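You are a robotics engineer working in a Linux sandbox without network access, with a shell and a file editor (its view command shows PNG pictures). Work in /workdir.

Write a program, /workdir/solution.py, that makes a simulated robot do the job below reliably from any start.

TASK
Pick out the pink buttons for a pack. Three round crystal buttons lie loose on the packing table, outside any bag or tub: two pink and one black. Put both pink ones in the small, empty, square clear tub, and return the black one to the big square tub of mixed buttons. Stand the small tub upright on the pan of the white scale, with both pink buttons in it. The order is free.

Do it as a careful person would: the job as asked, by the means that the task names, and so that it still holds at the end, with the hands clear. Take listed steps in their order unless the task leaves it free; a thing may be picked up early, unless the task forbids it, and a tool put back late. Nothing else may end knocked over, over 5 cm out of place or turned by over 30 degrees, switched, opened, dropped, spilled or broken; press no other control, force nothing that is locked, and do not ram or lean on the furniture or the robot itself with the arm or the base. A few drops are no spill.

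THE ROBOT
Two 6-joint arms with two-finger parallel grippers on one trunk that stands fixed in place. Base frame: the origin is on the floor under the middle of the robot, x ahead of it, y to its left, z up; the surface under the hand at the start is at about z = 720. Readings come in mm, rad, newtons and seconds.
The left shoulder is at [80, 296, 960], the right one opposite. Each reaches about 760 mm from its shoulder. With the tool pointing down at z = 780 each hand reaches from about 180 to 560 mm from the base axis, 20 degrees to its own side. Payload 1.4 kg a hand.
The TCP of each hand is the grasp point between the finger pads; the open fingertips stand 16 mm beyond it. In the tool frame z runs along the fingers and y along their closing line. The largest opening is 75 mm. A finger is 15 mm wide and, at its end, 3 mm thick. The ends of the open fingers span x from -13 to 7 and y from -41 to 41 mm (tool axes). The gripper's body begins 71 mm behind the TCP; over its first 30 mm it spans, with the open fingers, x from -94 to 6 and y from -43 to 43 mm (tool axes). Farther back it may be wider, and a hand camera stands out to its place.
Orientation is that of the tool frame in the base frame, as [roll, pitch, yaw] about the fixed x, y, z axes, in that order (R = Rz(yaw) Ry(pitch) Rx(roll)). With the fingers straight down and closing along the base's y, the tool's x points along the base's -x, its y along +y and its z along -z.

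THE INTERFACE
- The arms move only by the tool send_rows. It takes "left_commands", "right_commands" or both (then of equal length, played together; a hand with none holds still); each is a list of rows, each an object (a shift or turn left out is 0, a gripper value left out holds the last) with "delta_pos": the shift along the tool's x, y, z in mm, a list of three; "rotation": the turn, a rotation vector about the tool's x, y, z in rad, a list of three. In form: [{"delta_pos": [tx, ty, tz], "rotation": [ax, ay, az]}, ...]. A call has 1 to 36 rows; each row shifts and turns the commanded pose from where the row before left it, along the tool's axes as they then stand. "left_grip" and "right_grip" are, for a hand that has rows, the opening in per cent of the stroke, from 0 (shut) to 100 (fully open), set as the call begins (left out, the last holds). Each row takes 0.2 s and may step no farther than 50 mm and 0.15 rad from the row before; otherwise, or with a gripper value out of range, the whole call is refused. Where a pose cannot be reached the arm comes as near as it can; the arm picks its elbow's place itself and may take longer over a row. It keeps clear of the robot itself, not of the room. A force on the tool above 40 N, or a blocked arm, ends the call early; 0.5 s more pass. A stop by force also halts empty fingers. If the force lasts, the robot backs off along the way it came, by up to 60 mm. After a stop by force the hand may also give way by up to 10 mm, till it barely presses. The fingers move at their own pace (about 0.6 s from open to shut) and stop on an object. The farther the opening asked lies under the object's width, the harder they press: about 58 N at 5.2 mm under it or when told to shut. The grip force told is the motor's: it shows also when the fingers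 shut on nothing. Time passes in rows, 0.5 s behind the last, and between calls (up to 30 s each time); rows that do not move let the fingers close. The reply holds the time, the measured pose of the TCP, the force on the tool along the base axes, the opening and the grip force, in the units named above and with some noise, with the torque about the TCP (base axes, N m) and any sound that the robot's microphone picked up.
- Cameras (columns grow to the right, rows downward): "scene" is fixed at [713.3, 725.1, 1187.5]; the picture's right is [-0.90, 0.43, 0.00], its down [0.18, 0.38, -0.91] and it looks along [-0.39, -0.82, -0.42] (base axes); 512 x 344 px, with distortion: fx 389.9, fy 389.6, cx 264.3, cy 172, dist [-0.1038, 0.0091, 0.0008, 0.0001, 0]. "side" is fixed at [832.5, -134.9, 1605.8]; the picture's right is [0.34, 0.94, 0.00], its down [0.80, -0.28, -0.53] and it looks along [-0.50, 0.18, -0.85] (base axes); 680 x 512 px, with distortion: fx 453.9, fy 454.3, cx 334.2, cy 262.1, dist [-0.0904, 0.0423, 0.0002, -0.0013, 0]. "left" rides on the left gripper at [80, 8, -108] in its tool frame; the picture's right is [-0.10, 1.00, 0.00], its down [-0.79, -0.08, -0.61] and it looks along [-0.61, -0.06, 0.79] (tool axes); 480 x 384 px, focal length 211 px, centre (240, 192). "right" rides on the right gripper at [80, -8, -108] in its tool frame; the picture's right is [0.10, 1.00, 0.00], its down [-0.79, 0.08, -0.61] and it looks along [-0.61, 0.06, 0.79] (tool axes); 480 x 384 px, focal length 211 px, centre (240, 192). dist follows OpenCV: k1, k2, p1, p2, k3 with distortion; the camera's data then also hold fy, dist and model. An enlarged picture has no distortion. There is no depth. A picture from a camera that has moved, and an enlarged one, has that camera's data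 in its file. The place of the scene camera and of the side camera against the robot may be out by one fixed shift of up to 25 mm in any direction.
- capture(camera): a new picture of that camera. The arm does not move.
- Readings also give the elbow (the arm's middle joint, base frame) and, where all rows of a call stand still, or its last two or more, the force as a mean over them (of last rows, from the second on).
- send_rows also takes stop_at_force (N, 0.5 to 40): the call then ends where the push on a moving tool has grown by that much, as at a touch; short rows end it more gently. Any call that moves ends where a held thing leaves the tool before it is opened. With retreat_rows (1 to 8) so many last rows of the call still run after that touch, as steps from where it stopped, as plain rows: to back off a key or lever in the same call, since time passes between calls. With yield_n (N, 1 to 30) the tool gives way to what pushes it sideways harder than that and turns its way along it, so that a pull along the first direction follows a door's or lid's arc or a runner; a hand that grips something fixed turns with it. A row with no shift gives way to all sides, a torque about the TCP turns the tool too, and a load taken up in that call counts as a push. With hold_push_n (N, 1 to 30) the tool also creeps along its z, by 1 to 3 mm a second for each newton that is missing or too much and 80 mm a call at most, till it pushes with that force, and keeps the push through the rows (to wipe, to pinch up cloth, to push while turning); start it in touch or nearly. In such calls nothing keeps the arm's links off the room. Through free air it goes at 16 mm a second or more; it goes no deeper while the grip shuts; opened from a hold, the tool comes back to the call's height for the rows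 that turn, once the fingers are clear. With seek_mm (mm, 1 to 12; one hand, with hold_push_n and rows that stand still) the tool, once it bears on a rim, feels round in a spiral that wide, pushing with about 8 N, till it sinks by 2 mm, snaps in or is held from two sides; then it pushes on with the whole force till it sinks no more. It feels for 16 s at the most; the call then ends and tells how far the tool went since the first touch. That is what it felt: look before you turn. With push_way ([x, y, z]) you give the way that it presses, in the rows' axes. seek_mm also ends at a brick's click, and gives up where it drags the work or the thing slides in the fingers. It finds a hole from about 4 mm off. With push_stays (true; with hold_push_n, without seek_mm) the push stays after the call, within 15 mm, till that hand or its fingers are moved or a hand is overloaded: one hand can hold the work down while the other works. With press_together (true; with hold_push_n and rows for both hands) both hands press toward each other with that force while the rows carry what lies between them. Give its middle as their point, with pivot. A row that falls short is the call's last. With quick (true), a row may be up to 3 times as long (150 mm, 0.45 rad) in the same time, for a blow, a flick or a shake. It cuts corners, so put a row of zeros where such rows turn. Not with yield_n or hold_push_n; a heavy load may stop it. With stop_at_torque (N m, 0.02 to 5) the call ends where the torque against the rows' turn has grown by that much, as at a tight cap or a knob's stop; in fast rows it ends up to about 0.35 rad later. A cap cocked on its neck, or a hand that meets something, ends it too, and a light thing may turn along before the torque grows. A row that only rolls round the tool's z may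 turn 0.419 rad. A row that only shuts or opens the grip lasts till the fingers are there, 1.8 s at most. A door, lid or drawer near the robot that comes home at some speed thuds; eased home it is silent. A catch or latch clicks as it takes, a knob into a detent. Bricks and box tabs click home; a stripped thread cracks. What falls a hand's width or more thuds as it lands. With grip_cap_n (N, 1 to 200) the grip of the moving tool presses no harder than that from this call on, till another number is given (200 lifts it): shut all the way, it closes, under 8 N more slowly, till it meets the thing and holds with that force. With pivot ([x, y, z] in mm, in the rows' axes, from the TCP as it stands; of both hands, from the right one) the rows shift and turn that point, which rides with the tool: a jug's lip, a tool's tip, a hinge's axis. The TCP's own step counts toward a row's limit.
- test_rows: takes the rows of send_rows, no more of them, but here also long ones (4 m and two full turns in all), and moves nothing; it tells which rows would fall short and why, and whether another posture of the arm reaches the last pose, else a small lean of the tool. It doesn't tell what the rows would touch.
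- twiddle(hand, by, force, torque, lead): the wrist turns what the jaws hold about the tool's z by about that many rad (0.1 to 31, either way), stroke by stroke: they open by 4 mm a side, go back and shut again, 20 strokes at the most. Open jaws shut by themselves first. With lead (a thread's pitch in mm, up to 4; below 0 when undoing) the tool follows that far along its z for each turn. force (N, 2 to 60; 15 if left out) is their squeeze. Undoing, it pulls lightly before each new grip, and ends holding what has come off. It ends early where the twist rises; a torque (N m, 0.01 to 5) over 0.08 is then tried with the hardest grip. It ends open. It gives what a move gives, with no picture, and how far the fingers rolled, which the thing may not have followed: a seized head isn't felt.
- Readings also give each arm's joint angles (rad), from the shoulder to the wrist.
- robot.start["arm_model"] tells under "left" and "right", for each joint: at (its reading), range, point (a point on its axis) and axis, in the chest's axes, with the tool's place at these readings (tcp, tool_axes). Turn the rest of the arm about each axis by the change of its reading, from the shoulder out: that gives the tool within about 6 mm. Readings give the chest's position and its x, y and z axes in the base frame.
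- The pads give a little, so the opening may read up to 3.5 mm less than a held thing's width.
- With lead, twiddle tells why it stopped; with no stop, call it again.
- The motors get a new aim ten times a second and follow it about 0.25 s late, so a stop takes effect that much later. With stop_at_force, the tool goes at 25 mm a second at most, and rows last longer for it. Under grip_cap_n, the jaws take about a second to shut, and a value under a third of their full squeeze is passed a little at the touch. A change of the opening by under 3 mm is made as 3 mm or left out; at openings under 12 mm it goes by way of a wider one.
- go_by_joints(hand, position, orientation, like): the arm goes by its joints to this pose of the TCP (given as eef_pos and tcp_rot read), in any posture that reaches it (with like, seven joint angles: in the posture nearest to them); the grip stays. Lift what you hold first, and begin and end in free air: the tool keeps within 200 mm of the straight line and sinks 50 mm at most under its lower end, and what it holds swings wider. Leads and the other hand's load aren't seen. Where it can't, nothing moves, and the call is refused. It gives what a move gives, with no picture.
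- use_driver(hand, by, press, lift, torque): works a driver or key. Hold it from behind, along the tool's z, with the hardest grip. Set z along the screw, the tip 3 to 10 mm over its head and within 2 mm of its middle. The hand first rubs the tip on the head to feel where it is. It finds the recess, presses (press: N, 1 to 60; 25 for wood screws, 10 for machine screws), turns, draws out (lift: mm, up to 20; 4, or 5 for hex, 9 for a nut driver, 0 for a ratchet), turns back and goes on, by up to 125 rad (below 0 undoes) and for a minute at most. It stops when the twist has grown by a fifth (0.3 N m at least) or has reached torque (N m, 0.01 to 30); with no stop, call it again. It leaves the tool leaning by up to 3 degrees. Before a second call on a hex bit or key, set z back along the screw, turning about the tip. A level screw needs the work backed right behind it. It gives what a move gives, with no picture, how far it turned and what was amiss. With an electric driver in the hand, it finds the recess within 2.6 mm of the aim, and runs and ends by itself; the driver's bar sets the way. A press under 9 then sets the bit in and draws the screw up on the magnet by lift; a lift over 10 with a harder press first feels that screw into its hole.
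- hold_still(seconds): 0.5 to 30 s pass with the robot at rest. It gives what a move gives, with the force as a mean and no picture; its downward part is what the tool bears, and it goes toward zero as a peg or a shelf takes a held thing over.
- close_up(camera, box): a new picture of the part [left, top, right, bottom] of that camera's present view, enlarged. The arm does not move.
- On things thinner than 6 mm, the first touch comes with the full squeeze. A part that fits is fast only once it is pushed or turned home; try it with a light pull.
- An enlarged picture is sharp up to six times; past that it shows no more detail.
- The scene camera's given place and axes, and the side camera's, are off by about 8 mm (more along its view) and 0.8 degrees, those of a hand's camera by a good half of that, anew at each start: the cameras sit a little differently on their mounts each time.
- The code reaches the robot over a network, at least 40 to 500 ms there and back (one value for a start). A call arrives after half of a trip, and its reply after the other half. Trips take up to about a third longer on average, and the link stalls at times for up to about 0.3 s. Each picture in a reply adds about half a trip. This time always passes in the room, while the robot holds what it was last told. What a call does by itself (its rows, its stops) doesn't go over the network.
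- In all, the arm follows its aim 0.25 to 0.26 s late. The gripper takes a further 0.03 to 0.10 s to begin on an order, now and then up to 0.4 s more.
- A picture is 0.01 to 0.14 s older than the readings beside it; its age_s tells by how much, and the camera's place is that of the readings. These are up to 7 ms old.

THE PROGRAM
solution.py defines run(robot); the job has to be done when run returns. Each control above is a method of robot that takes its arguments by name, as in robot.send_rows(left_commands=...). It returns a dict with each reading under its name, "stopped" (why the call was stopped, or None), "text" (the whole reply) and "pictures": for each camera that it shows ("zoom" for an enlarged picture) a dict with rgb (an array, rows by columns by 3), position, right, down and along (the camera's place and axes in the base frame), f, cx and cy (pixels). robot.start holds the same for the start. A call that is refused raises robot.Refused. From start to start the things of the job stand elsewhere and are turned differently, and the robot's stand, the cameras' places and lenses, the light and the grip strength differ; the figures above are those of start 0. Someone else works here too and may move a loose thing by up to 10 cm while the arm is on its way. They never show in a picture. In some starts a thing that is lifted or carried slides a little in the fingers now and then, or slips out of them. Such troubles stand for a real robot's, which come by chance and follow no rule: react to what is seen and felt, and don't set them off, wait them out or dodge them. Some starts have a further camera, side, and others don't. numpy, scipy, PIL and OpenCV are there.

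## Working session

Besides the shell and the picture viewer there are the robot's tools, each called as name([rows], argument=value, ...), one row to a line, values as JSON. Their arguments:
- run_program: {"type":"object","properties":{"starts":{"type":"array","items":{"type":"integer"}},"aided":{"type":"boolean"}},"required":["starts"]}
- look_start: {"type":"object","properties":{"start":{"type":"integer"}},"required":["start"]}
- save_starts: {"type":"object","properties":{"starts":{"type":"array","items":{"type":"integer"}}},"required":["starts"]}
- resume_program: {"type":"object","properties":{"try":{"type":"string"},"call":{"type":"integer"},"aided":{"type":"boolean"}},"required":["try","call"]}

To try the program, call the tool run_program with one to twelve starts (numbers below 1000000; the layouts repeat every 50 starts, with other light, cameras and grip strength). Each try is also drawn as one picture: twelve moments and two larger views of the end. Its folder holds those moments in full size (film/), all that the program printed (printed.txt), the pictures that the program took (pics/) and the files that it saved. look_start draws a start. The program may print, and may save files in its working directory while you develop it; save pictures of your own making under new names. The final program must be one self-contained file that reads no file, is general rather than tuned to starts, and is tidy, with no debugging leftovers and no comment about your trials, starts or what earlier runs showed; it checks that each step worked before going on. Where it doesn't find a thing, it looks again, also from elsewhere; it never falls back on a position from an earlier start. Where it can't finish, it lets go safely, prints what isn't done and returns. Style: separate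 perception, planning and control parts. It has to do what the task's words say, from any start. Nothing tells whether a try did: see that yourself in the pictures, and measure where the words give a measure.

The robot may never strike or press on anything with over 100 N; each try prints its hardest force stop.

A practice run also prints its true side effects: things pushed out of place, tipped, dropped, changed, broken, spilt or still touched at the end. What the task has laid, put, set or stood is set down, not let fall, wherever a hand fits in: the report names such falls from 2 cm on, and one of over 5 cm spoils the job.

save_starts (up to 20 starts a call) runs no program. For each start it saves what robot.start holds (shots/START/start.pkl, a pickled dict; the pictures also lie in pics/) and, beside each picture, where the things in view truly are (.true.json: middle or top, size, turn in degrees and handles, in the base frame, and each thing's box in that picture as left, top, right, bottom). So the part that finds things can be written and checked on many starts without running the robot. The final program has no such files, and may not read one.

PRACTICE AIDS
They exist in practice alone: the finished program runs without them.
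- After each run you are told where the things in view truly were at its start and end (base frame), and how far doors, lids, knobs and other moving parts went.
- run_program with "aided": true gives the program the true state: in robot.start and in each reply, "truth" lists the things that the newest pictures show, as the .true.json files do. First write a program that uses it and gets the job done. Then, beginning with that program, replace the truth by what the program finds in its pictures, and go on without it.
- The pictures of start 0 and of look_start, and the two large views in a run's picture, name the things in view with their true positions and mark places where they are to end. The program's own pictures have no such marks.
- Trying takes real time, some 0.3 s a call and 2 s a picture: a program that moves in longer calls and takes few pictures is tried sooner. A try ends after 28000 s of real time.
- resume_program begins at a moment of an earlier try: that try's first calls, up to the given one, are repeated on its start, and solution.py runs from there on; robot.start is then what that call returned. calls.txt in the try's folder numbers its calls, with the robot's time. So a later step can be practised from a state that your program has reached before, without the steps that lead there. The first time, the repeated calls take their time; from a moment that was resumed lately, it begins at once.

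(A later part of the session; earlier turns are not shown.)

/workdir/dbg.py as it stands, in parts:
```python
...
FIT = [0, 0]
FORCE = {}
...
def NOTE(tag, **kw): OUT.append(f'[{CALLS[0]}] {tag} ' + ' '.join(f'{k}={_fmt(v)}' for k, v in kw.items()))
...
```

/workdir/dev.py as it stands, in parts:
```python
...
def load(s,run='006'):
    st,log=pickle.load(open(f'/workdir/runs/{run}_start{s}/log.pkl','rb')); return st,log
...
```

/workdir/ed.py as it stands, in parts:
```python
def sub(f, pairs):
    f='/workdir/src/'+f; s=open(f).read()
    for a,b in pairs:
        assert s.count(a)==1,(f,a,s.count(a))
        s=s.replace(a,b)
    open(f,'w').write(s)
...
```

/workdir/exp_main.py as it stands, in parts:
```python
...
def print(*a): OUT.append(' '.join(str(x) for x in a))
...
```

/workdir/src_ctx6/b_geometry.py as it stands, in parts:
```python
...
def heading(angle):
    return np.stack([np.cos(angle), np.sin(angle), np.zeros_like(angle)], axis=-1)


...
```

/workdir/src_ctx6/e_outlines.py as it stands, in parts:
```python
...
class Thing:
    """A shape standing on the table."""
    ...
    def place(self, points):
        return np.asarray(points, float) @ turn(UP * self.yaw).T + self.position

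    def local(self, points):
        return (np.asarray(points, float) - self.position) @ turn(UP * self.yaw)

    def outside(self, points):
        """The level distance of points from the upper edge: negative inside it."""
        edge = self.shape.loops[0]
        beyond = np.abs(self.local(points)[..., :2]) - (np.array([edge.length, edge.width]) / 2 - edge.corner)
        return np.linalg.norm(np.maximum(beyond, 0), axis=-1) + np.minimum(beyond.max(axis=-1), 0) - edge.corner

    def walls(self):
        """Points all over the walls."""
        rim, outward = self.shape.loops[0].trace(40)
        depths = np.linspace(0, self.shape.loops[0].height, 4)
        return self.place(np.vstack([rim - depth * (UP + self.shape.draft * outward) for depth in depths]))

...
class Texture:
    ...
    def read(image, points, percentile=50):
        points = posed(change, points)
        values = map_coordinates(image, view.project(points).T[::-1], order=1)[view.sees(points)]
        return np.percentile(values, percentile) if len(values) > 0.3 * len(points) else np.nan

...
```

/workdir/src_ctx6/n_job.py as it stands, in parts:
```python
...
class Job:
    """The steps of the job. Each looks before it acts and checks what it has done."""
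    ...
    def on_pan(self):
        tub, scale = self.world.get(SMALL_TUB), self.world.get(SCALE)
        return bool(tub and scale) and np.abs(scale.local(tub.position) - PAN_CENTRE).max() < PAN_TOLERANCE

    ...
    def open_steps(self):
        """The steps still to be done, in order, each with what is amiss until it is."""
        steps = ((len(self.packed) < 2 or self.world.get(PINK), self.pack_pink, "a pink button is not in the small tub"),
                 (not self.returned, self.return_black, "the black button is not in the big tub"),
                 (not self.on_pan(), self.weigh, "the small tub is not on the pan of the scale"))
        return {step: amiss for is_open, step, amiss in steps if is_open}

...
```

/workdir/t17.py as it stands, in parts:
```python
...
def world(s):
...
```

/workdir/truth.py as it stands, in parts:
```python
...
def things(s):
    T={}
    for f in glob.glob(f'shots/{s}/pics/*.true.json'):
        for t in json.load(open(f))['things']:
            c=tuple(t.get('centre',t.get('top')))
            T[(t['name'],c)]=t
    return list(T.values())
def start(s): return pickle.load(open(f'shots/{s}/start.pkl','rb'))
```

```bash
cd /workdir; sed -n '1,27p;59,400p' src/e_outlines.py; cat src/f_world.py
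```

```text
# ---- Tubs and scale ----------------------------------------------------------------------------------

@dataclass(frozen=True)
class Loop:
    """A level rectangle with rounded corners, in the frame of the thing that it belongs to."""
    length: float
    width: float
    corner: float
    height: float
    centre: tuple = (0.0, 0.0)
    near_side_only: bool = False

    def trace(self, count):
        """Evenly spaced points along the loop and the outward normals there."""
        angles = np.linspace(0, 2 * np.pi, 160, endpoint=False) + np.pi / 160
        normals = np.c_[np.cos(angles), np.sin(angles)]
        dense = np.sign(normals) * (np.array([self.length, self.width]) / 2 - self.corner) + self.corner * normals
        dense, normals = np.vstack([dense, dense[:1]]), np.vstack([normals, normals[:1]])
        run = np.r_[0, np.cumsum(np.linalg.norm(np.diff(dense, axis=0), axis=1))]
        at = (np.arange(count) + 0.5) * run[-1] / count
        x, y, u, v = (np.interp(at, run, column) for column in np.hstack([dense, normals]).T)
        return np.c_[x + self.centre[0], y + self.centre[1], np.full(count, self.height)], np.c_[u, v, np.zeros(count)]


# How well an amount of speckle suits a thing's inside, as the points of a curve.
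PLAIN, HEAPED, EITHER = ((0.2, 0.5), (1, 0)), ((0.25, 0.5), (0, 1)), ((0, 1), (1, 1))


@dataclass(eq=False)
class Thing:
    """A shape standing on the table."""
    shape: Shape
    position: np.ndarray
    yaw: float = 0.0

    def place(self, points):
        return np.asarray(points, float) @ turn(UP * self.yaw).T + self.position

    def local(self, points):
        return (np.asarray(points, float) - self.position) @ turn(UP * self.yaw)

    def outside(self, points):
        """The level distance of points from the upper edge: negative inside it."""
        edge = self.shape.loops[0]
        beyond = np.abs(self.local(points)[..., :2]) - (np.array([edge.length, edge.width]) / 2 - edge.corner)
        return np.linalg.norm(np.maximum(beyond, 0), axis=-1) + np.minimum(beyond.max(axis=-1), 0) - edge.corner

    def walls(self):
        """Points all over the walls."""
        rim, outward = self.shape.loops[0].trace(40)
        depths = np.linspace(0, self.shape.loops[0].height, 4)
        return self.place(np.vstack([rim - depth * (UP + self.shape.draft * outward) for depth in depths]))

    def contains(self, point):
        return self.outside(point) < -10 and point[2] < self.position[2] + self.shape.loops[0].height

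    def stands_like(self, other, radius, angle):
        turned = wrap(self.yaw - other.yaw, self.shape.period if self.shape.mark else np.pi / 2)
        return self.shape is other.shape and flat_distance(self.position, other.position) < radius and abs(turned) < angle

    def distance(self, points, hollow=False):
        """The distance of points from the thing as a solid, or from its walls alone."""
        above = points[..., 2] - self.position[2] - self.shape.loops[0].height
        beside = self.outside(points) - self.shape.draft * np.minimum(above, 0)
        beside = np.abs(beside) if hollow else beside
        return np.where(above > 0, np.hypot(np.maximum(beside, 0), above), np.maximum(beside, above))


@dataclass(eq=False)
class Match:
    """A thing fitted to a view: points of the thing, and the pixel and normal of the line that each lies on."""
    thing: Thing
    view: View
    score: float
    points: np.ndarray
    pixels: np.ndarray
    normals: np.ndarray


class Texture:
    """Per pixel of a view: `lines`, whose modulus tells how cleanly a line runs there and whose argument is twice
    the angle of its normal, and `speckle`, which is near 1 in a heap of buttons and 0 on plain things."""

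    def __init__(self, view):
        self.grey = cv2.GaussianBlur(log_image(view.rgb).mean(axis=2), (0, 0), 1.0)
        gradient = cv2.Sobel(self.grey, cv2.CV_32F, 1, 0) + 1j * cv2.Sobel(self.grey, cv2.CV_32F, 0, 1)
        parts = (gradient ** 2).real, (gradient ** 2).imag, np.abs(gradient) ** 2
        real, imaginary, energy = (cv2.GaussianBlur(part, (0, 0), 2.0) for part in parts)
        floor = 3 * np.percentile(energy[view.free > 0], 25) + 2e-4
        self.lines = (real + 1j * imaginary) / (energy + floor) * view.free
        real, imaginary, energy = (cv2.GaussianBlur(part, (0, 0), 3.0) for part in parts)
        disorder = energy - np.hypot(real, imaginary)
        self.speckle = disorder / (disorder + floor + 0.01)


def propose_outlines(view, texture, shape, region, ground):
    """The places and turns at which four straight lines best suit the sides of the shape's upper edge."""
    edge = shape.loops[0]
    step = 1.0 + edge.width / 100
    plan = Plan(view, region, ground + edge.height, step)
    sampled = plan.sample(texture.lines.real) + 1j * plan.sample(texture.lines.imag)
    normal = np.dstack([np.cos(np.angle(sampled) / 2), np.sin(np.angle(sampled) / 2)])
    along_x, along_y = ((change * normal).sum(axis=2) for change in np.gradient(plan.pixels, axis=(0, 1)))
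    level = np.abs(sampled) * np.exp(2j * np.arctan2(along_y, along_x))
    size, middle = int(np.hypot(*level.shape)), (np.array(level.shape[::-1]) - 1) / 2
    window = (int(0.7 * edge.width / step),) * 2
    share = cv2.blur(plan.valid.astype(np.float32), window)
    speckle = cv2.blur(plan.sample(texture.speckle) * plan.valid, window) / (share + 1e-3)
    filling = np.minimum(np.interp(speckle, *shape.filling), share > 0.3).astype(np.float32)
    found = []
    for yaw in np.arange(0, min(shape.period, np.pi), np.radians(4)):
        spin = np.array([[np.cos(yaw), np.sin(yaw)], [-np.sin(yaw), np.cos(yaw)]])
        to_plan = np.c_[spin, middle - spin @ [size / 2, size / 2]]
        facing = (level * np.exp(-2j * yaw)).real
        sides = []
        for axis, (reach, span) in enumerate(((edge.length, edge.width), (edge.width, edge.length))):
            evidence = np.where(plan.valid, np.abs(level) * (np.maximum(facing * (1 - 2 * axis), 0)
                                                             / (np.abs(level) + 1e-6)) ** 6, 0.3).astype(np.float32)
            evidence = cv2.warpAffine(evidence, to_plan, (size, size), flags=cv2.WARP_INVERSE_MAP)
            straight, slack = int((span - 2 * edge.corner) / step) | 1, int(0.04 * reach / step) * 2 + 1
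            evidence = cv2.blur(evidence, (1, straight) if axis else (straight, 1))
            evidence = cv2.dilate(evidence, np.ones((1, slack) if axis else (slack, 1)))
            sides += [np.roll(evidence, sign * round(reach / 2 / step), axis) for sign in (-1, 1)]
        score = cv2.blur(np.prod(np.array(sides) + 0.05, axis=0), (3, 3))
        score *= cv2.warpAffine(filling, to_plan, (size, size), flags=cv2.WARP_INVERSE_MAP)
        for _ in range(2):
            _, best, _, peak = cv2.minMaxLoc(score)
            column, row = to_plan @ [*peak, 1]
            found.append((best, Thing(shape, at_height(plan.point(row, column), ground), yaw)))
            cv2.circle(score, peak, 15, 0, -1)
    chosen = []
    for _, thing in sorted(found, key=lambda item: -item[0]):
        if all(flat_distance(thing.position, other.position) > 20 or abs(wrap(thing.yaw - other.yaw, np.pi / 2)) > 0.2
               for other in chosen):
            chosen.append(thing)
    return chosen[:5]


def fit_outline(view, texture, thing, looseness=1.0):
    """Move the thing onto the lines near it. It may also rise and lean a little, since the camera's pose is unsure."""
    model, normals = thing.shape.trace(thing.local(view.position))
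    spread = np.array([8.0, 8.0, 0.08, 8.0, 0.04, 0.04]) * looseness

    def posed(change, points):
        lean = turn([change[4], change[5], change[2]])
        return (thing.place(points) - thing.position) @ lean.T + thing.position + change[[0, 1, 3]]

    pixels = view.project(thing.place(model))
    tangents = view.project(thing.place(model + np.cross(UP, normals))) - pixels
    across = tangents[:, ::-1] * [1, -1] / np.maximum(np.linalg.norm(tangents, axis=1, keepdims=True), 1e-6)
    slopes = np.array([((view.project(posed(0.1 * change, model)) - pixels) * across).sum(axis=1) * 10
                       for change in np.diag(spread)])
    reach = int(25 / view.pixel_size(thing.position)) + 2
    probes = np.moveaxis(pixels[:, None] + np.arange(-reach, reach + 1)[:, None] * across[:, None], -1, 0)[::-1]
    sampled = map_coordinates(texture.lines, probes, order=1) * ((across @ [1, -1j]) ** 2)[:, None]
    profiles = np.abs(sampled) * np.maximum(np.cos(np.angle(sampled)), 0) ** 4
    if thing.shape.filling is HEAPED:  # the far rim stands clear of the heap, whose own edge must not pass for it
        far = ((thing.local(view.position) - model) * normals).sum(axis=1) < -40
        profiles[far] *= 1 - map_coordinates(texture.speckle, probes[:, far], order=1)
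    seen = view.sees(thing.place(model))
    if seen.mean() < 0.4:
        return None

    def support(changes, blur):
        smooth = gaussian_filter1d(profiles[seen], blur / view.pixel_size(thing.position), axis=1)
        columns = changes @ slopes[:, seen] + reach
        return map_coordinates(smooth, [np.broadcast_to(np.arange(seen.sum()), columns.shape), columns], order=1)

    best, moves = np.zeros(6), np.array(list(itertools.product((0, -1, 1), repeat=6)))
    for stride in (0.5, 0.5, 0.5, 0.25, 0.25, 0.25, 0.12, 0.12, 0.06, 0.06):
        changes = best + stride * moves
        values = support(changes, max(1.0, 5 * stride)).mean(axis=1) - 0.01 * (changes[:, 3:] ** 2).sum(axis=1)
        best = changes[values.argmax()]
    fits = np.zeros(len(model))
    fits[seen] = support(best[None], 0.5)[0]
    change, good = best * spread, fits > 0.4
    fitted = Thing(thing.shape, thing.position + [change[0], change[1], 0.0], thing.yaw + change[2])
    score = np.where(seen, fits, 0.25).mean() - 0.01 * (best[3:] ** 2).sum()

    def read(image, points, percentile=50):
        points = posed(change, points)
        values = map_coordinates(image, view.project(points).T[::-1], order=1)[view.sees(points)]
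        return np.percentile(values, percentile) if len(values) > 0.3 * len(points) else np.nan

    interior = np.vstack([model[:64] * [size, size, 0.7] for size in (0.15, 0.35, 0.55)])
    if not np.max(np.interp(read(texture.speckle, interior, (25, 50)), *thing.shape.filling)) > 0.5:
        return None
    if thing.shape.mark:
        rim, outward = thing.shape.mark.trace(16)
        if not read(texture.grey, rim + 5 * outward) - read(texture.grey, rim - 3 * outward) > 0.25:
            score *= 0.5
    return Match(fitted, view, score, model[good], view.project(posed(change, model[good])), across[good])


def find_outline(view, texture, shape, region, looseness=1.0, ground=TABLE_Z):
    """The best fits of a shape in a view, best first."""
    matches = []
    for proposal in propose_outlines(view, texture, shape, region, ground):
        turns = np.arange(0, shape.period - 0.1, np.pi if shape.mark else np.pi / 2)
        fits = [fit_outline(view, texture, Thing(shape, proposal.position, proposal.yaw + extra), looseness)
                for extra in turns]
        matches += sorted(filter(None, fits), key=lambda match: -match.score)[:1]
    return sorted(matches, key=lambda match: -match.score)


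# ---- What is known of the table ----------------------------------------------------------------------

def spot_match(spot):
    thing = Thing(spot.shape, at_height(spot.position, TABLE_Z))
    return Match(thing, spot.view, 1.0, np.tile([0, 0, BUTTON_HEIGHT / 2], (2, 1)), np.tile(spot.pixel, (2, 1)), np.eye(2))


def support(group):
    return sum(match.score - 0.5 for match in group)


def groups_of(matches, radius):
    """The matches sorted into groups that show one thing each, once per view; the best supported come first."""
    def members(seed):
        return list({match.view: match for match in left if match.thing.stands_like(seed.thing, radius, 0.25)}.values())

    groups, left = [], sorted(matches, key=lambda match: match.score)
    while left:
        groups.append(max(map(members, left[::-1]), key=support))
        left = [match for match in left if match not in groups[-1]]
    return groups


class World:
    """Where the things stand, worked out together with the errors of the arms from all that is seen and felt."""

    def __init__(self, models):
        self.models = models
        self.things = {}
        self.buttons = []
        self.matches = []
        self.fingertips = {}
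        self.touches = {side: [] for side in models}

    def get(self, shape):
        return next((thing for thing in [*self.things.values(), *self.buttons] if thing.shape is shape), None)

    def forget(self, thing):
        self.things = {shape: other for shape, other in self.things.items() if other is not thing}
        self.buttons = [other for other in self.buttons if other is not thing]

    def add_fingertips(self, view, pixels):
        toes = TOE + np.outer([-1, 1], [0, view.opening / 2 + 1.25, 0]) - [0, 0, 0.5]
        self.fingertips[view.model.side] = toes, (pixels - view.centre) / view.focal

    def add_touch(self, view):
        """Count a view that was taken with the fingers' ends on the table."""
        self.touches[view.model.side].append(view.reading)
        self.adjust()

    def adjust(self):
        """Least squares over the things' places and the arms' errors, with little weight on what disagrees."""
        things = list(dict.fromkeys(match.thing for match in self.matches))
        models = list(self.models.values())
        parts = [self._residuals(model, things) for model in models]
        spread = np.concatenate([model.ERROR_SPREAD for model in models] + [[100.0, 100.0, 1.0]] * len(things))
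        places = np.array([(*thing.position[:2], thing.yaw) for thing in things]).ravel()
        state = np.concatenate([model.errors for model in models] + [places])
        prior = np.concatenate([np.zeros(len(state) - len(places)), places])
        group = np.concatenate([labels + 1000 * index for index, (_, labels) in enumerate(parts)])

        def residuals(values):
            *errors, where = np.split(values, len(ArmModel.ERROR_SPREAD) * np.arange(1, len(models) + 1))
            for model, own in zip(models, errors):
                model.errors = own
            return np.concatenate([function(where.reshape(-1, 3)) for function, _ in parts])

        for tolerance in (12, 6, 3, 2, 2):
            error = residuals(state)
            weight = (1 + np.bincount(group, error ** 2)[group] / tolerance ** 2) ** -0.5
            slopes = np.array([(residuals(state + 1e-3 * change) - error) * 1e3 * weight for change in np.diag(spread)])
            pull = slopes @ (error * weight) + (state - prior) / spread
            state = state - spread * np.linalg.solve(slopes @ slopes.T + np.eye(len(state)), pull)
        residuals(state)
        for thing, (x, y, yaw) in zip(things, state[len(state) - len(places):].reshape(-1, 3)):
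            thing.position, thing.yaw = np.array([x, y, thing.position[2]]), yaw

    def _residuals(self, model, things):
        """One arm's misfits, in units of their noise, as a function of the things' places; and their groups."""
        matches = [match for match in self.matches if match.view.model is model]
        touches = self.touches[model.side]
        toes, toe_rays = self.fingertips.get(model.side, (np.zeros((0, 3)), np.zeros((0, 2))))
        if not matches:
            return lambda places: np.zeros(0), np.zeros(0, int)
        readings = [np.array(column) for column in zip(*[match.view.reading for match in matches], *touches)]
        counts = np.array([len(match.points) for match in matches])
        owner = np.repeat(np.arange(len(matches)), counts)
        which = np.array([things.index(match.thing) for match in matches])[owner]
        height = np.array([match.thing.position[2] for match in matches])[owner]
        points, normals = (np.vstack([getattr(match, name) for match in matches]) for name in ("points", "normals"))
        rays = np.vstack([(match.pixels - match.view.centre) / match.view.focal for match in matches])
        distance = np.array([np.linalg.norm(match.view.position - match.thing.position) for match in matches])
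        weight = (distance / (0.3 + 0.005 * distance) * np.sqrt(np.minimum(6 / counts, 1)))[owner]

        def function(places):
            tcp, tool = model.true_tool(*readings)
            lens, camera = model.camera(tcp[:len(matches)], tool[:len(matches)])
            placed = apply(turn(np.outer(places[:, 2], UP))[which], points) + np.c_[places[which, :2], height]
            seen = apply(camera.transpose(0, 2, 1)[owner], placed - lens[owner])
            mount, mount_axes = model.camera(np.zeros(3), np.eye(3))
            tips = (toes - mount) @ mount_axes
            return np.concatenate([((seen[:, :2] / seen[:, 2:] - rays) * normals).sum(axis=1) * weight,
                                   (tcp[:, 2] + np.minimum(tool @ TOE, tool @ HEEL)[:, 2] - TABLE_Z)[len(matches):],
                                   (tips[:, :2] / tips[:, 2:] - toe_rays).ravel() * 700])

        return function, np.r_[owner, len(matches) + np.arange(len(touches) + toe_rays.size)]

    def is_loose(self, spot, margin=0.0):
        """Whether the spot lies on the bare table: not on the scale, in a tub or behind the heap."""
        sight = spot.view.position - spot.position
        line = spot.position + np.outer(np.linspace(0, 30, 6) / sight[2], sight)
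        return all(thing.outside(line if shape is BIG_TUB else line[:1]).min() > margin - (0 if shape is SCALE else 10)
                   for shape, thing in self.things.items())

    def is_vacant(self, thing):
        """Whether the thing could stand there: clear of the others, or on the scale."""
        return all((other.outside(thing.position) < 40) == (shape is SCALE and thing.position[2] > TABLE_Z)
                   for shape, other in self.things.items())

    def take_survey(self, views, wanted):
        """Find all things afresh in views that cover the table, ever more strictly as the arms' errors become known.

        `wanted` tells how many loose buttons of each kind there should be.
        """
        textures = {view: Texture(view) for view in views}
        spots = [spot for view in views for spot in find_spots(view, WORK_AREA)]
        self.things, earlier = {}, [match for match in self.matches if match.view not in views]
        for looseness, radius, search in ((1.0, 65, True), (0.7, 45, True), (0.5, 30, False), (0.4, 25, False)):
            known, self.things, self.matches = self.things, {}, list(earlier)
            for view in views:
                view.locate()
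            for shape in (SCALE, SMALL_TUB, BIG_TUB) + ((OBLONG_TUB,) if known else ()):
                found = [fit_outline(view, textures[view], known[shape], looseness) for view in views if shape in known]
                grounds = [(WORK_AREA, TABLE_Z)]
                if shape is SMALL_TUB and SCALE in self.things:
                    grounds.append((around(self.things[SCALE].position, 190), TABLE_Z + PAN_CENTRE[2]))
                for view, (region, ground) in itertools.product(views if search else (), grounds):
                    fits = find_outline(view, textures[view], shape, region, looseness, ground)
                    found += [match for match in fits if self.is_vacant(match.thing)][:2]
                groups = groups_of([match for match in found if match and match.score > 0.53], radius)
                if groups and len(groups[0]) > 1 and support(groups[0]) > 0.15:
                    self.things[shape] = self._adopt(groups[0])
            for spot in spots:
                spot.position = spot.view.point_at(spot.pixel, BUTTON_Z)
            groups = groups_of([spot_match(spot) for spot in spots if self.is_loose(spot, radius - 30)], radius)
            self.buttons = [self._adopt(group) for shape, count in wanted.items()
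                            for group in [group for group in groups if group[0].thing.shape is shape][:count]]
            self.adjust()

    def sight(self, view, thing):
        """Find a thing again near its last place, and learn from it; False if it does not show."""
        match = self._seek(view, thing)
        if match is None:
            return False
        self._attach(match, thing)
        self.adjust()
        view.locate()
        now = (self._seek(view, thing) or match).thing
        if not now.stands_like(thing, 5, 0.08):
            former = replace(thing)
            for earlier in self.matches[:-1]:
                earlier.thing = former if earlier.thing is thing else earlier.thing
            thing.position = now.position
            thing.yaw += wrap(now.yaw - thing.yaw, thing.shape.period if thing.shape.mark else np.pi / 2)
        return True

    def _seek(self, view, thing):
        if thing in self.buttons:
            found = [spot_match(spot) for spot in find_spots(view, around(thing.position, 160))
                     if spot.shape is thing.shape and self.is_loose(spot)
                     and all(other is thing or flat_distance(spot.position, other.position) > 16 for other in self.buttons)]
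            return min(found, key=lambda match: flat_distance(match.thing.position, thing.position), default=None)
        texture = Texture(view)
        found = [match for match in [fit_outline(view, texture, thing, 0.6)] if match and match.score > 0.55]
        if not found or found[0].score < 0.7:
            rivals = find_outline(view, texture, thing.shape, around(thing.position, 240), 0.6, thing.position[2])
            found += [match for match in rivals if match.score > 0.62]
        return max(found, key=lambda match: match.score, default=None)

    def _adopt(self, matches):
        thing = max(matches, key=lambda match: match.score).thing
        for match in matches:
            self._attach(match, thing)
        return thing

    def _attach(self, match, thing):
        """Count the match as a sight of this thing, whichever way round its symmetry let it be fitted."""
        quarters = round((match.thing.yaw - thing.yaw) / (np.pi / 2))
        match.points = match.points @ turn(UP * quarters * np.pi / 2).T
        if quarters % 2:
            edge = thing.shape.loops[0]
            match.points = match.points * [edge.length / edge.width, edge.width / edge.length, 1]
        match.thing = thing
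        self.matches.append(match)
```

```bash
cd /workdir; cat truth.py | head -30; cat > t39.py <<'E'
import glob,re,json,numpy as np
def truth(k):
    T=[]
    for f in glob.glob(f'shots/{k}/pics/*.true.json'):
        T+=[(t['name'],np.array(t.get('centre',[0,0,0]))) for t in json.load(open(f))['things']]
    return T
N={'pink button':'crystal button','black button':'crystal button','small tub':'small tub','big tub':'square tub','scale':'button scale'}
n=0
for d in sorted(glob.glob('runs/0[12]*_start*')):
    try: L=open(d+'/out.txt').read().split('\n')
    except: continue
    k=int(d.split('start')[1])%50; T=truth(k)
    if not T: print(d,'no truth'); continue
    seen={}; n+=1
    for l in L:
        m=re.search(r'sight view=(\d+) thing=(.*) ok=(\w+) at=\[(.*?)\]',l)
        if m:
            p=np.array(m[4].split(),float); c=[np.hypot(*(p-q)[:2]) for a,q in T if a==N[m[2]]]
            if c and min(c)>25 and p[2]<730: seen.setdefault(m[2],(l.split()[0],m[3],p[:2].round(),round(min(c))))
    if seen: print(d,seen)
print(n)
E
python t39.py
```

```text
import json, glob, pickle, numpy as np
def things(s):
    T={}
    for f in glob.glob(f'shots/{s}/pics/*.true.json'):
        for t in json.load(open(f))['things']:
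            c=tuple(t.get('centre',t.get('top')))
            T[(t['name'],c)]=t
    return list(T.values())
def start(s): return pickle.load(open(f'shots/{s}/start.pkl','rb'))Traceback (most recent call last):
  File "/workdir/t39.py", line 18, in <module>
    p=np.array(m[4].split(),float); c=[np.hypot(*(p-q)[:2]) for a,q in T if a==N[m[2]]]
                                                                               ~^^^^^^
KeyError: 'pink'
```

```bash
cd /workdir; sed -i "s/^N={/N={'pink':'crystal button','black':'crystal button',/" t39.py; python t39.py; ls shots | tr '\n' ' '
```

```text
runs/013_start32 {'small tub': ('[387]', 'True', array([249., 102.]), 43), 'black button': ('[465]', 'True', array([396., 258.]), 43)}
runs/013_start37 {'big tub': ('[199]', 'True', array([626., -37.]), 31)}
runs/015_start21 {'pink button': ('[344]', 'True', array([322., 349.]), 27)}
runs/020_start53 {'big tub': ('[207]', 'True', array([566.,  16.]), 33)}
runs/020_start54 {'pink button': ('[245]', 'True', array([516., 159.]), 31)}
runs/027_start172 {'big tub': ('[202]', 'True', array([746., -36.]), 40)}
runs/027_start187 {'black button': ('[201]', 'True', array([624., 138.]), 26)}
runs/027_start222 {'big tub': ('[256]', 'True', array([763., -54.]), 64)}
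runs/029_start172 {'pink button': ('[206]', 'True', array([466., 120.]), 167)}
78
0 1 10 11 12 13 14 15 16 17 18 19 2 20 21 22 23 24 25 26 27 28 29 3 30 31 32 33 34 35 36 37 38 39 4 5 6 7 8 9 
```

```bash
cd /workdir; cat ed.py build.sh; python - <<'E'
from ed import *
sub('n_job.py',[('''        """The steps still to be done, in order, each with what is amiss until it is."""
        steps = ((len(self.packed) < 2 or self.world.get(PINK), self.pack_pink, "a pink button is not in the small tub"),
                 (not self.returned, self.return_black, "the black button is not in the big tub"),
                 (not self.on_pan(), self.weigh, "the small tub is not on the pan of the scale"))
''','''        """The steps still to be done, each with what is amiss until it is.

        The black button comes first, so that the heap has time to settle.
        """
        unpacked = len(self.packed) < 2 or self.world.get(PINK)
        steps = ((not self.returned, self.return_black, "the black button is not in the big tub"),
                 (unpacked, self.pack_pink, "a pink button is not in the small tub"),
                 (not self.on_pan(), self.weigh, "the small tub is not on the pan of the scale"))
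''')])
E
cat > inject.py <<'E'


# ---- development: make the belief wrong as if someone had moved a thing
def _displace(world, thing, rng):
    others = [t for t in [*world.things.values(), *world.buttons] if t is not thing]
    for _ in range(300):
        fake = Thing(thing.shape, thing.position + rng.uniform(55, 100) * heading(rng.uniform(0, 7)), thing.yaw + rng.uniform(-.3, .3))
        if 230 < fake.position[0] < 620 and all(o.outside(fake.walls()).min() > 15 and fake.outside(o.walls()).min() > 15 for o in others): break
    else: return False
    for m in world.matches:
        if m.thing is thing: m.points = fake.local(thing.place(m.points))
    NOTE('INJECT', thing=thing.shape.name, real=thing.position, fake=fake.position)
    print('inject', thing.shape.name, (fake.position - thing.position).round())
    thing.position, thing.yaw = fake.position, fake.yaw
    return True
_come_over, _inspect, _jinit = Job.come_over, Job.inspect, Job.__init__
def _jinit2(self, robot):
    _jinit(self, robot); self.rng = np.random.default_rng(int(abs(robot.start['left_eef_pos'][0]) * 10)); self.count = Counter()
def _come_over2(self, arm, thing, *a):
    self.count[thing.shape] += 1
    if self.count[thing.shape] in ((1, 3) if thing.shape is SMALL_TUB else (1,)) and self.rng.random() < 0.7: _displace(self.world, thing, self.rng)
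    return _come_over(self, arm, thing, *a)
def _inspect2(self, arm, thing):
    self.count[thing.shape.name] += 1
    if self.count[thing.shape.name] == (2 if thing.shape is PINK else 1) and thing.shape in (PINK, SCALE): _displace(self.world, thing, self.rng)
    return _inspect(self, arm, thing)
Job.come_over, Job.inspect, Job.__init__ = _come_over2, _inspect2, _jinit2
E
./build.sh; cat inject.py >> solution.py; python -c "import solution"
```

```text
def sub(f, pairs):
    f='/workdir/src/'+f; s=open(f).read()
    for a,b in pairs:
        assert s.count(a)==1,(f,a,s.count(a))
        s=s.replace(a,b)
    open(f,'w').write(s)
def between(f,a,b,new):
    f='/workdir/src/'+f; s=open(f).read(); i=s.index(a); j=s.index(b,i); open(f,'w').write(s[:i]+new+s[j:])
#!/bin/sh
cd /workdir; if [ "$1" = final ]; then cat src/[a-z]_*.py | grep -v '^ *NOTE(' > solution.py; else cat src/[a-z]_*.py dbg.py > solution.py; fi; python -m py_compile solution.py && wc -l solution.py
1585 solution.py
```

run_program(starts=[155,161,164,174])

```text
start 155: the program ran to its end; ended at 323 s after 264 calls; force stops 0; side effects: none; picture: runs/041_start155/film.png
truly, at the start (base frame, mm): crystal button middle [382.0, 366.0, 723.0], turned -112.0 degrees; small tub middle [327.0, 192.0, 745.0], turned 7.0 degrees; crystal button middle [423.0, -164.0, 723.0], turned 177.0 degrees; button scale pan top [578.0, -130.0, 738.0], turned -90.0 degrees; crystal button middle [512.0, 308.0, 723.0], turned 173.0 degrees; square tub middle [637.0, 116.0, 754.0], turned 21.0 degrees; button scale tare button middle [474.0, -185.0, 739.0], slid to -0.0 (shut 0.0, open 2.0); button scale middle [560.0, -130.0, 729.0], turned -90.0 degrees; lilac crystal button middle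 [652.0, 337.0, 723.0], turned -6.0 degrees; lilac crystal button middle [664.0, 312.0, 723.0], turned 26.0 degrees; lilac crystal button middle [666.0, 330.0, 723.0], turned 5.0 degrees; lilac crystal button middle [667.0, 347.0, 723.0], turned -76.0 degrees; lilac crystal button middle [678.0, 318.0, 723.0], turned 86.0 degrees; small zip bag middle [684.0, 337.0, 724.0], its own corners [[632.0, 346.0, 725.0], [656.0, 292.0, 725.0], [737.0, 328.0, 722.0], [712.0, 382.0, 721.0]], 100% lying open; lilac crystal button middle [681.0, 351.0, 723.0], turned -36.0 degrees; lilac crystal button middle [686.0, 337.0, 723.0], turned -86.0 degrees
truly, at the end (base frame, mm): crystal button middle [569.0, -119.0, 745.0], turned -177.0 degrees; small tub middle [579.0, -130.0, 763.0], turned -50.0 degrees; crystal button middle [590.0, -127.0, 745.0], turned -156.0 degrees; button scale pan top [578.0, -130.0, 738.0], turned -90.0 degrees; crystal button middle [597.0, 133.0, 739.0], turned 89.0 degrees; square tub middle [637.0, 116.0, 754.0], turned 21.0 degrees; button scale tare button middle [474.0, -185.0, 739.0], slid to -0.0 (shut 0.0, open 2.0); narrow zip bag of seven lilac buttons middle [604.0, 538.0, 735.0], its own corners [[557.0, 561.0, 730.0], [560.0, 509.0, 729.0], [653.0, 514.0, 738.0], [649.0, 567.0, 739.0]], 100% lying open; narrow zip bag of lilac buttons and one blue middle [608.0, 538.0, 727.0], its own corners [[656.0, 514.0, 729.0], [653.0, 567.0, 729.0], [560.0, 562.0, 726.0], [563.0, 509.0, 725.0]], 100% lying open
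truly, parts that move: button scale tare button slides from 0 (shut) to 2 (open) mm: -0 at the start, -0 to -0 on the way, -0 at the end
inject black button [-48. -84.   0.]
inject pink button [-72.   2.   0.]
inject pink button [ 39. -74.   0.]
inject small tub [80. 26.  0.]
inject scale [-96.  -3.   0.]
Done.

start 161: the program ran to its end; ended at 342 s after 261 calls; force stops 0; side effects: none; picture: runs/041_start161/film.png
truly, at the start (base frame, mm): crystal button middle [574.0, 341.0, 723.0], turned 29.0 degrees; small tub middle [358.0, -57.0, 745.0], turned 51.0 degrees; crystal button middle [360.0, -208.0, 723.0], turned 28.0 degrees; button scale pan top [578.0, -230.0, 738.0], turned -90.0 degrees; crystal button middle [614.0, 190.0, 723.0], turned -15.0 degrees; square tub middle [586.0, 39.0, 754.0], turned -90.0 degrees; button scale tare button middle [474.0, -285.0, 739.0], slid to -0.0 (shut 0.0, open 2.0); button scale middle [560.0, -230.0, 729.0], turned -90.0 degrees; lilac crystal button middle [653.0, 237.0, 723.0], turned -6.0 degrees; lilac crystal button middle [664.0, 211.0, 723.0], turned 26.0 degrees
truly, at the end (base frame, mm): crystal button middle [568.0, -222.0, 745.0], turned -19.0 degrees; small tub middle [577.0, -230.0, 763.0], turned 53.0 degrees; crystal button middle [588.0, -239.0, 745.0], turned 48.0 degrees; button scale pan top [578.0, -230.0, 738.0], turned -90.0 degrees; crystal button middle [554.0, 42.0, 734.0], turned -14.0 degrees; square tub middle [586.0, 39.0, 754.0], turned -90.0 degrees; button scale tare button middle [474.0, -285.0, 739.0], slid to -0.0 (shut 0.0, open 2.0); lilac crystal button middle [574.0, 449.0, 728.0], turned 55.0 degrees; lilac crystal button middle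 [575.0, 434.0, 728.0], turned 84.0 degrees; crystal button middle [573.0, 484.0, 727.0], turned -24.0 degrees; crystal button middle [574.0, 499.0, 727.0], turned -37.0 degrees; lilac crystal button middle [584.0, 424.0, 729.0], turned 42.0 degrees; lilac crystal button middle [588.0, 450.0, 730.0], turned 84.0 degrees; lilac crystal button middle [589.0, 437.0, 729.0], turned -66.0 degrees; lilac crystal button middle [572.0, 534.0, 728.0], turned -72.0 degrees; lilac crystal button middle [598.0, 426.0, 732.0], turned -13.0 degrees
truly, parts that move: button scale tare button slides from 0 (shut) to 2 (open) mm: -0 at the start, -0 to -0 on the way, -0 at the end
inject pink button [ 32. -45.   0.]
inject pink button [-10.  59.   0.]
inject scale [ 7. 61.  0.]
Done.

start 164: the program ran to its end; ended at 331 s after 266 calls; force stops 0; side effects: none; picture: runs/041_start164/film.png
truly, at the start (base frame, mm): crystal button middle [509.0, 241.0, 723.0], turned -70.0 degrees; small tub middle [247.0, -1.0, 745.0], turned -114.0 degrees; crystal button middle [375.0, -161.0, 723.0], turned -114.0 degrees; button scale pan top [528.0, -280.0, 738.0], turned -90.0 degrees; crystal button middle [558.0, 196.0, 723.0], turned 157.0 degrees; square tub middle [570.0, -47.0, 754.0], turned 26.0 degrees; button scale tare button middle [424.0, -335.0, 739.0], slid to -0.0 (shut 0.0, open 2.0); button scale middle [510.0, -280.0, 729.0], turned -90.0 degrees; lilac crystal button middle [524.0, 399.0, 728.0], turned 55.0 degrees; lilac crystal button middle [525.0, 384.0, 728.0], turned 84.0 degrees; lilac crystal button middle [538.0, 400.0, 730.0], turned 84.0 degrees; lilac crystal button middle [534.0, 374.0, 729.0], turned 42.0 degrees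; narrow zip bag of eight lilac buttons middle [550.0, 442.0, 734.0], its own corners [[597.0, 418.0, 728.0], [594.0, 471.0, 729.0], [502.0, 466.0, 738.0], [505.0, 413.0, 737.0]], 100% lying open; lilac crystal button middle [539.0, 387.0, 729.0], turned -66.0 degrees; oblong tub middle [552.0, 442.0, 745.0], turned -87.0 degrees; narrow zip bag of lilac buttons and one teal middle [552.0, 497.0, 734.0], its own corners [[505.0, 521.0, 729.0], [508.0, 469.0, 730.0], [601.0, 474.0, 737.0], [597.0, 527.0, 737.0]], 100% lying open
truly, at the end (base frame, mm): crystal button middle [553.0, -281.0, 745.0], turned 114.0 degrees; small tub middle [529.0, -278.0, 763.0], turned 168.0 degrees; crystal button middle [519.0, -276.0, 745.0], turned -137.0 degrees; button scale pan top [528.0, -280.0, 738.0], turned -90.0 degrees; crystal button middle [526.0, -30.0, 739.0], turned 154.0 degrees; square tub middle [570.0, -47.0, 754.0], turned 26.0 degrees; button scale tare button middle [424.0, -335.0, 739.0], slid to -0.0 (shut 0.0, open 2.0); lilac crystal button middle [524.0, 399.0, 728.0], turned 55.0 degrees; lilac crystal button middle [525.0, 384.0, 728.0], turned 84.0 degrees; lilac crystal button middle [538.0, 400.0, 730.0], turned 84.0 degrees; lilac crystal button middle [534.0, 374.0, 729.0], turned 42.0 degrees; button scale middle [510.0, -280.0, 729.0], turned -90.0 degrees; lilac crystal button middle [539.0, 387.0, 729.0], turned -66.0 degrees; narrow zip bag of eight lilac buttons middle [550.0, 442.0, 734.0], its own corners [[597.0, 418.0, 728.0], [594.0, 471.0, 729.0], [502.0, 466.0, 738.0], [505.0, 413.0, 737.0]], 100% lying open; oblong tub middle [552.0, 442.0, 745.0], turned -87.0 degrees; lilac crystal button middle [548.0, 376.0, 732.0], turned -13.0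 degrees
truly, parts that move: button scale tare button slides from 0 (shut) to 2 (open) mm: -0 at the start, -0 to -0 on the way, -0 at the end
inject black button [63. 31.  0.]
inject big tub [56. 23.  0.]
inject pink button [ -6. -80.   0.]
inject pink button [-71. -28.   0.]
inject scale [-98.  11.   0.]
Done.

start 174: the program ran to its end; ended at 381 s after 285 calls; force stops 0; side effects: none; picture: runs/041_start174/film.png
truly, at the start (base frame, mm): crystal button middle [500.0, 210.0, 723.0], turned -75.0 degrees; small tub middle [273.0, 28.0, 745.0], turned -95.0 degrees; crystal button middle [274.0, -187.0, 723.0], turned 59.0 degrees; button scale pan top [578.0, -230.0, 738.0], turned -90.0 degrees; crystal button middle [575.0, 164.0, 723.0], turned 172.0 degrees; square tub middle [591.0, 5.0, 754.0], turned -78.0 degrees; button scale tare button middle [474.0, -285.0, 739.0], slid to -0.0 (shut 0.0, open 2.0); button scale middle [560.0, -230.0, 729.0], turned -90.0 degrees; lilac crystal button middle [574.0, 449.0, 728.0], turned 55.0 degrees; crystal button middle [573.0, 484.0, 727.0], turned -24.0 degrees; lilac crystal button middle [575.0, 434.0, 728.0], turned 84.0 degrees; crystal button middle [574.0, 499.0, 727.0], turned -37.0 degrees; lilac crystal button middle [572.0, 534.0, 728.0], turned -72.0 degrees; lilac crystal button middle [588.0, 450.0, 730.0], turned 84.0 degrees; crystal button middle [572.0, 560.0, 728.0], turned -18.0 degrees; lilac crystal button middle [589.0, 437.0, 729.0], turned -66.0 degrees
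truly, at the end (base frame, mm): crystal button middle [581.0, -230.0, 745.0], turned 83.0 degrees; small tub middle [581.0, -226.0, 763.0], turned 150.0 degrees; crystal button middle [560.0, -217.0, 745.0], turned -33.0 degrees; button scale pan top [578.0, -230.0, 738.0], turned -90.0 degrees; crystal button middle [560.0, -14.0, 737.0], turned 84.0 degrees; square tub middle [591.0, 5.0, 754.0], turned -78.0 degrees; button scale tare button middle [474.0, -285.0, 739.0], slid to -0.0 (shut 0.0, open 2.0); lilac crystal button middle [574.0, 449.0, 728.0], turned 55.0 degrees; lilac crystal button middle [575.0, 434.0, 728.0], turned 84.0 degrees; crystal button middle [573.0, 484.0, 727.0], turned -24.0 degrees; crystal button middle [574.0, 499.0, 727.0], turned -37.0 degrees; lilac crystal button middle [588.0, 450.0, 730.0], turned 84.0 degrees; lilac crystal button middle [589.0, 437.0, 729.0], turned -66.0 degrees; lilac crystal button middle [572.0, 534.0, 728.0], turned -72.0 degrees; lilac crystal button middle [598.0, 426.0, 732.0], turned -13.0 degrees; lilac crystal button middle [601.0, 445.0, 732.0], turned -43.0 degrees
truly, parts that move: button scale tare button slides from 0 (shut) to 2 (open) mm: -0 at the start, -0 to -0 on the way, -0 at the end
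inject big tub [-83.  40.   0.]
inject pink button [ 24. -71.   0.]
inject small tub [34. 55.  0.]
inject pink button [  9. -59.   0.]
inject scale [-93.   9.   0.]
inject small tub [12. 62.  0.]
Done.
```

```bash
cd /workdir; ./build.sh final; cat > lint.py <<'E'
import ast,re,collections
s=open('solution.py').read(); t=ast.parse(s)
for i,l in enumerate(s.split('\n'),1):
    if len(l)>120: print('long',i,len(l),l.strip()[:70])
    if l!=l.rstrip(): print('trail',i)
loads=collections.Counter()
for n in ast.walk(t):
    if isinstance(n,ast.Name) and isinstance(n.ctx,ast.Load): loads[n.id]+=1
    if isinstance(n,ast.Attribute) and isinstance(n.ctx,ast.Load): loads[n.attr]+=1
for n in ast.walk(t):
    if isinstance(n,(ast.FunctionDef,ast.ClassDef)) and not loads[n.name] and not n.name.startswith('__'): print('unused def',n.name)
    if isinstance(n,(ast.Import,ast.ImportFrom)):
        for a in n.names:
            if not loads[a.asname or a.name]: print('unused import',a.name)
    if isinstance(n,ast.Attribute) and isinstance(n.ctx,ast.Store) and not loads[n.attr]: print('unused attr',n.attr)
    if isinstance(n,ast.FunctionDef):
        L={m.id for m in ast.walk(n) if isinstance(m,ast.Name) and isinstance(m.ctx,ast.Load)}
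        S={m.id for m in ast.walk(n) if isinstance(m,ast.Name) and isinstance(m.ctx,ast.Store)}|{a.arg for a in n.args.args}
        for v in S-L-{'_','self'}: print('unused local',n.name,v)
for n in t.body:
    if isinstance(n,ast.Assign):
        for m in ast.walk(n):
            if isinstance(m,ast.Name) and isinstance(m.ctx,ast.Store) and not loads[m.id]: print('unused const',m.id)
import builtins
defined={m.id for m in ast.walk(t) if isinstance(m,ast.Name) and isinstance(m.ctx,ast.Store)}|{a.arg for m in ast.walk(t) if isinstance(m,ast.arguments) for a in m.args+m.kwonlyargs+[x for x in (m.vararg,m.kwarg) if x]}|{m.name for m in ast.walk(t) if isinstance(m,(ast.FunctionDef,ast.ClassDef,ast.ExceptHandler))}|{a.asname or a.name for m in ast.walk(t) if isinstance(m,(ast.Import,ast.ImportFrom)) for a in m.names}|set(dir(builtins))
print('undefined',{m.id for m in ast.walk(t) if isinstance(m,ast.Name)}-defined)
print(re.findall(r'NOTE|FIT\b|FORCE|_deg|\.number|truth',s))
E
python lint.py; python -m pyflakes solution.py 2>&1 | head -3; grep -n "\bplan\b\|\bPlan\b" src/c_view.py src/d_buttons.py src/e_outlines.py src/f_world.py | wc -l; grep -n "Plan\b" *.py | grep -v solution | head
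```

```text
1503 solution.py
long 163 122 """For rows of true poses: the joint readings, and how far they stay f
long 463 121 BIG_TUB = Shape("big tub", (Loop(183, 195, 14, 67), Loop(165, 177, 8, 
long 501 122 return self.shape is other.shape and flat_distance(self.position, othe
long 652 123 return Match(thing, spot.view, 1.0, np.tile([0, 0, BUTTON_HEIGHT / 2],
long 818 124 and all(other is thing or flat_distance(spot.position, other.position)
long 951 122 """Points, in the tool frame, of a cone from the camera most of the wa
long 1097 123 """Shift and turn the commanded pose as these poses do, of which the f
long 1270 121 if len(self.world.buttons) == sum(wanted.values()) and all(map(self.wo
long 1376 121 """Take a button to a tub, or else back. Gives the arm, and the button
long 1377 124 arm = self.best_arm(lambda plan: plan.pick(button, self.failed_grasps)
long 1442 127 tub = Thing(SMALL_TUB, at_height(pan, pan[2] if arm.pose[2] > goal[2] 
undefined set()
[]
python3.13: No module named pyflakes
18
t2.py:12:            return cv2.resize(Plan(v,around(X,r),BUTTON_Z,r/64).rgb[:,:,::-1],(128,128))
```

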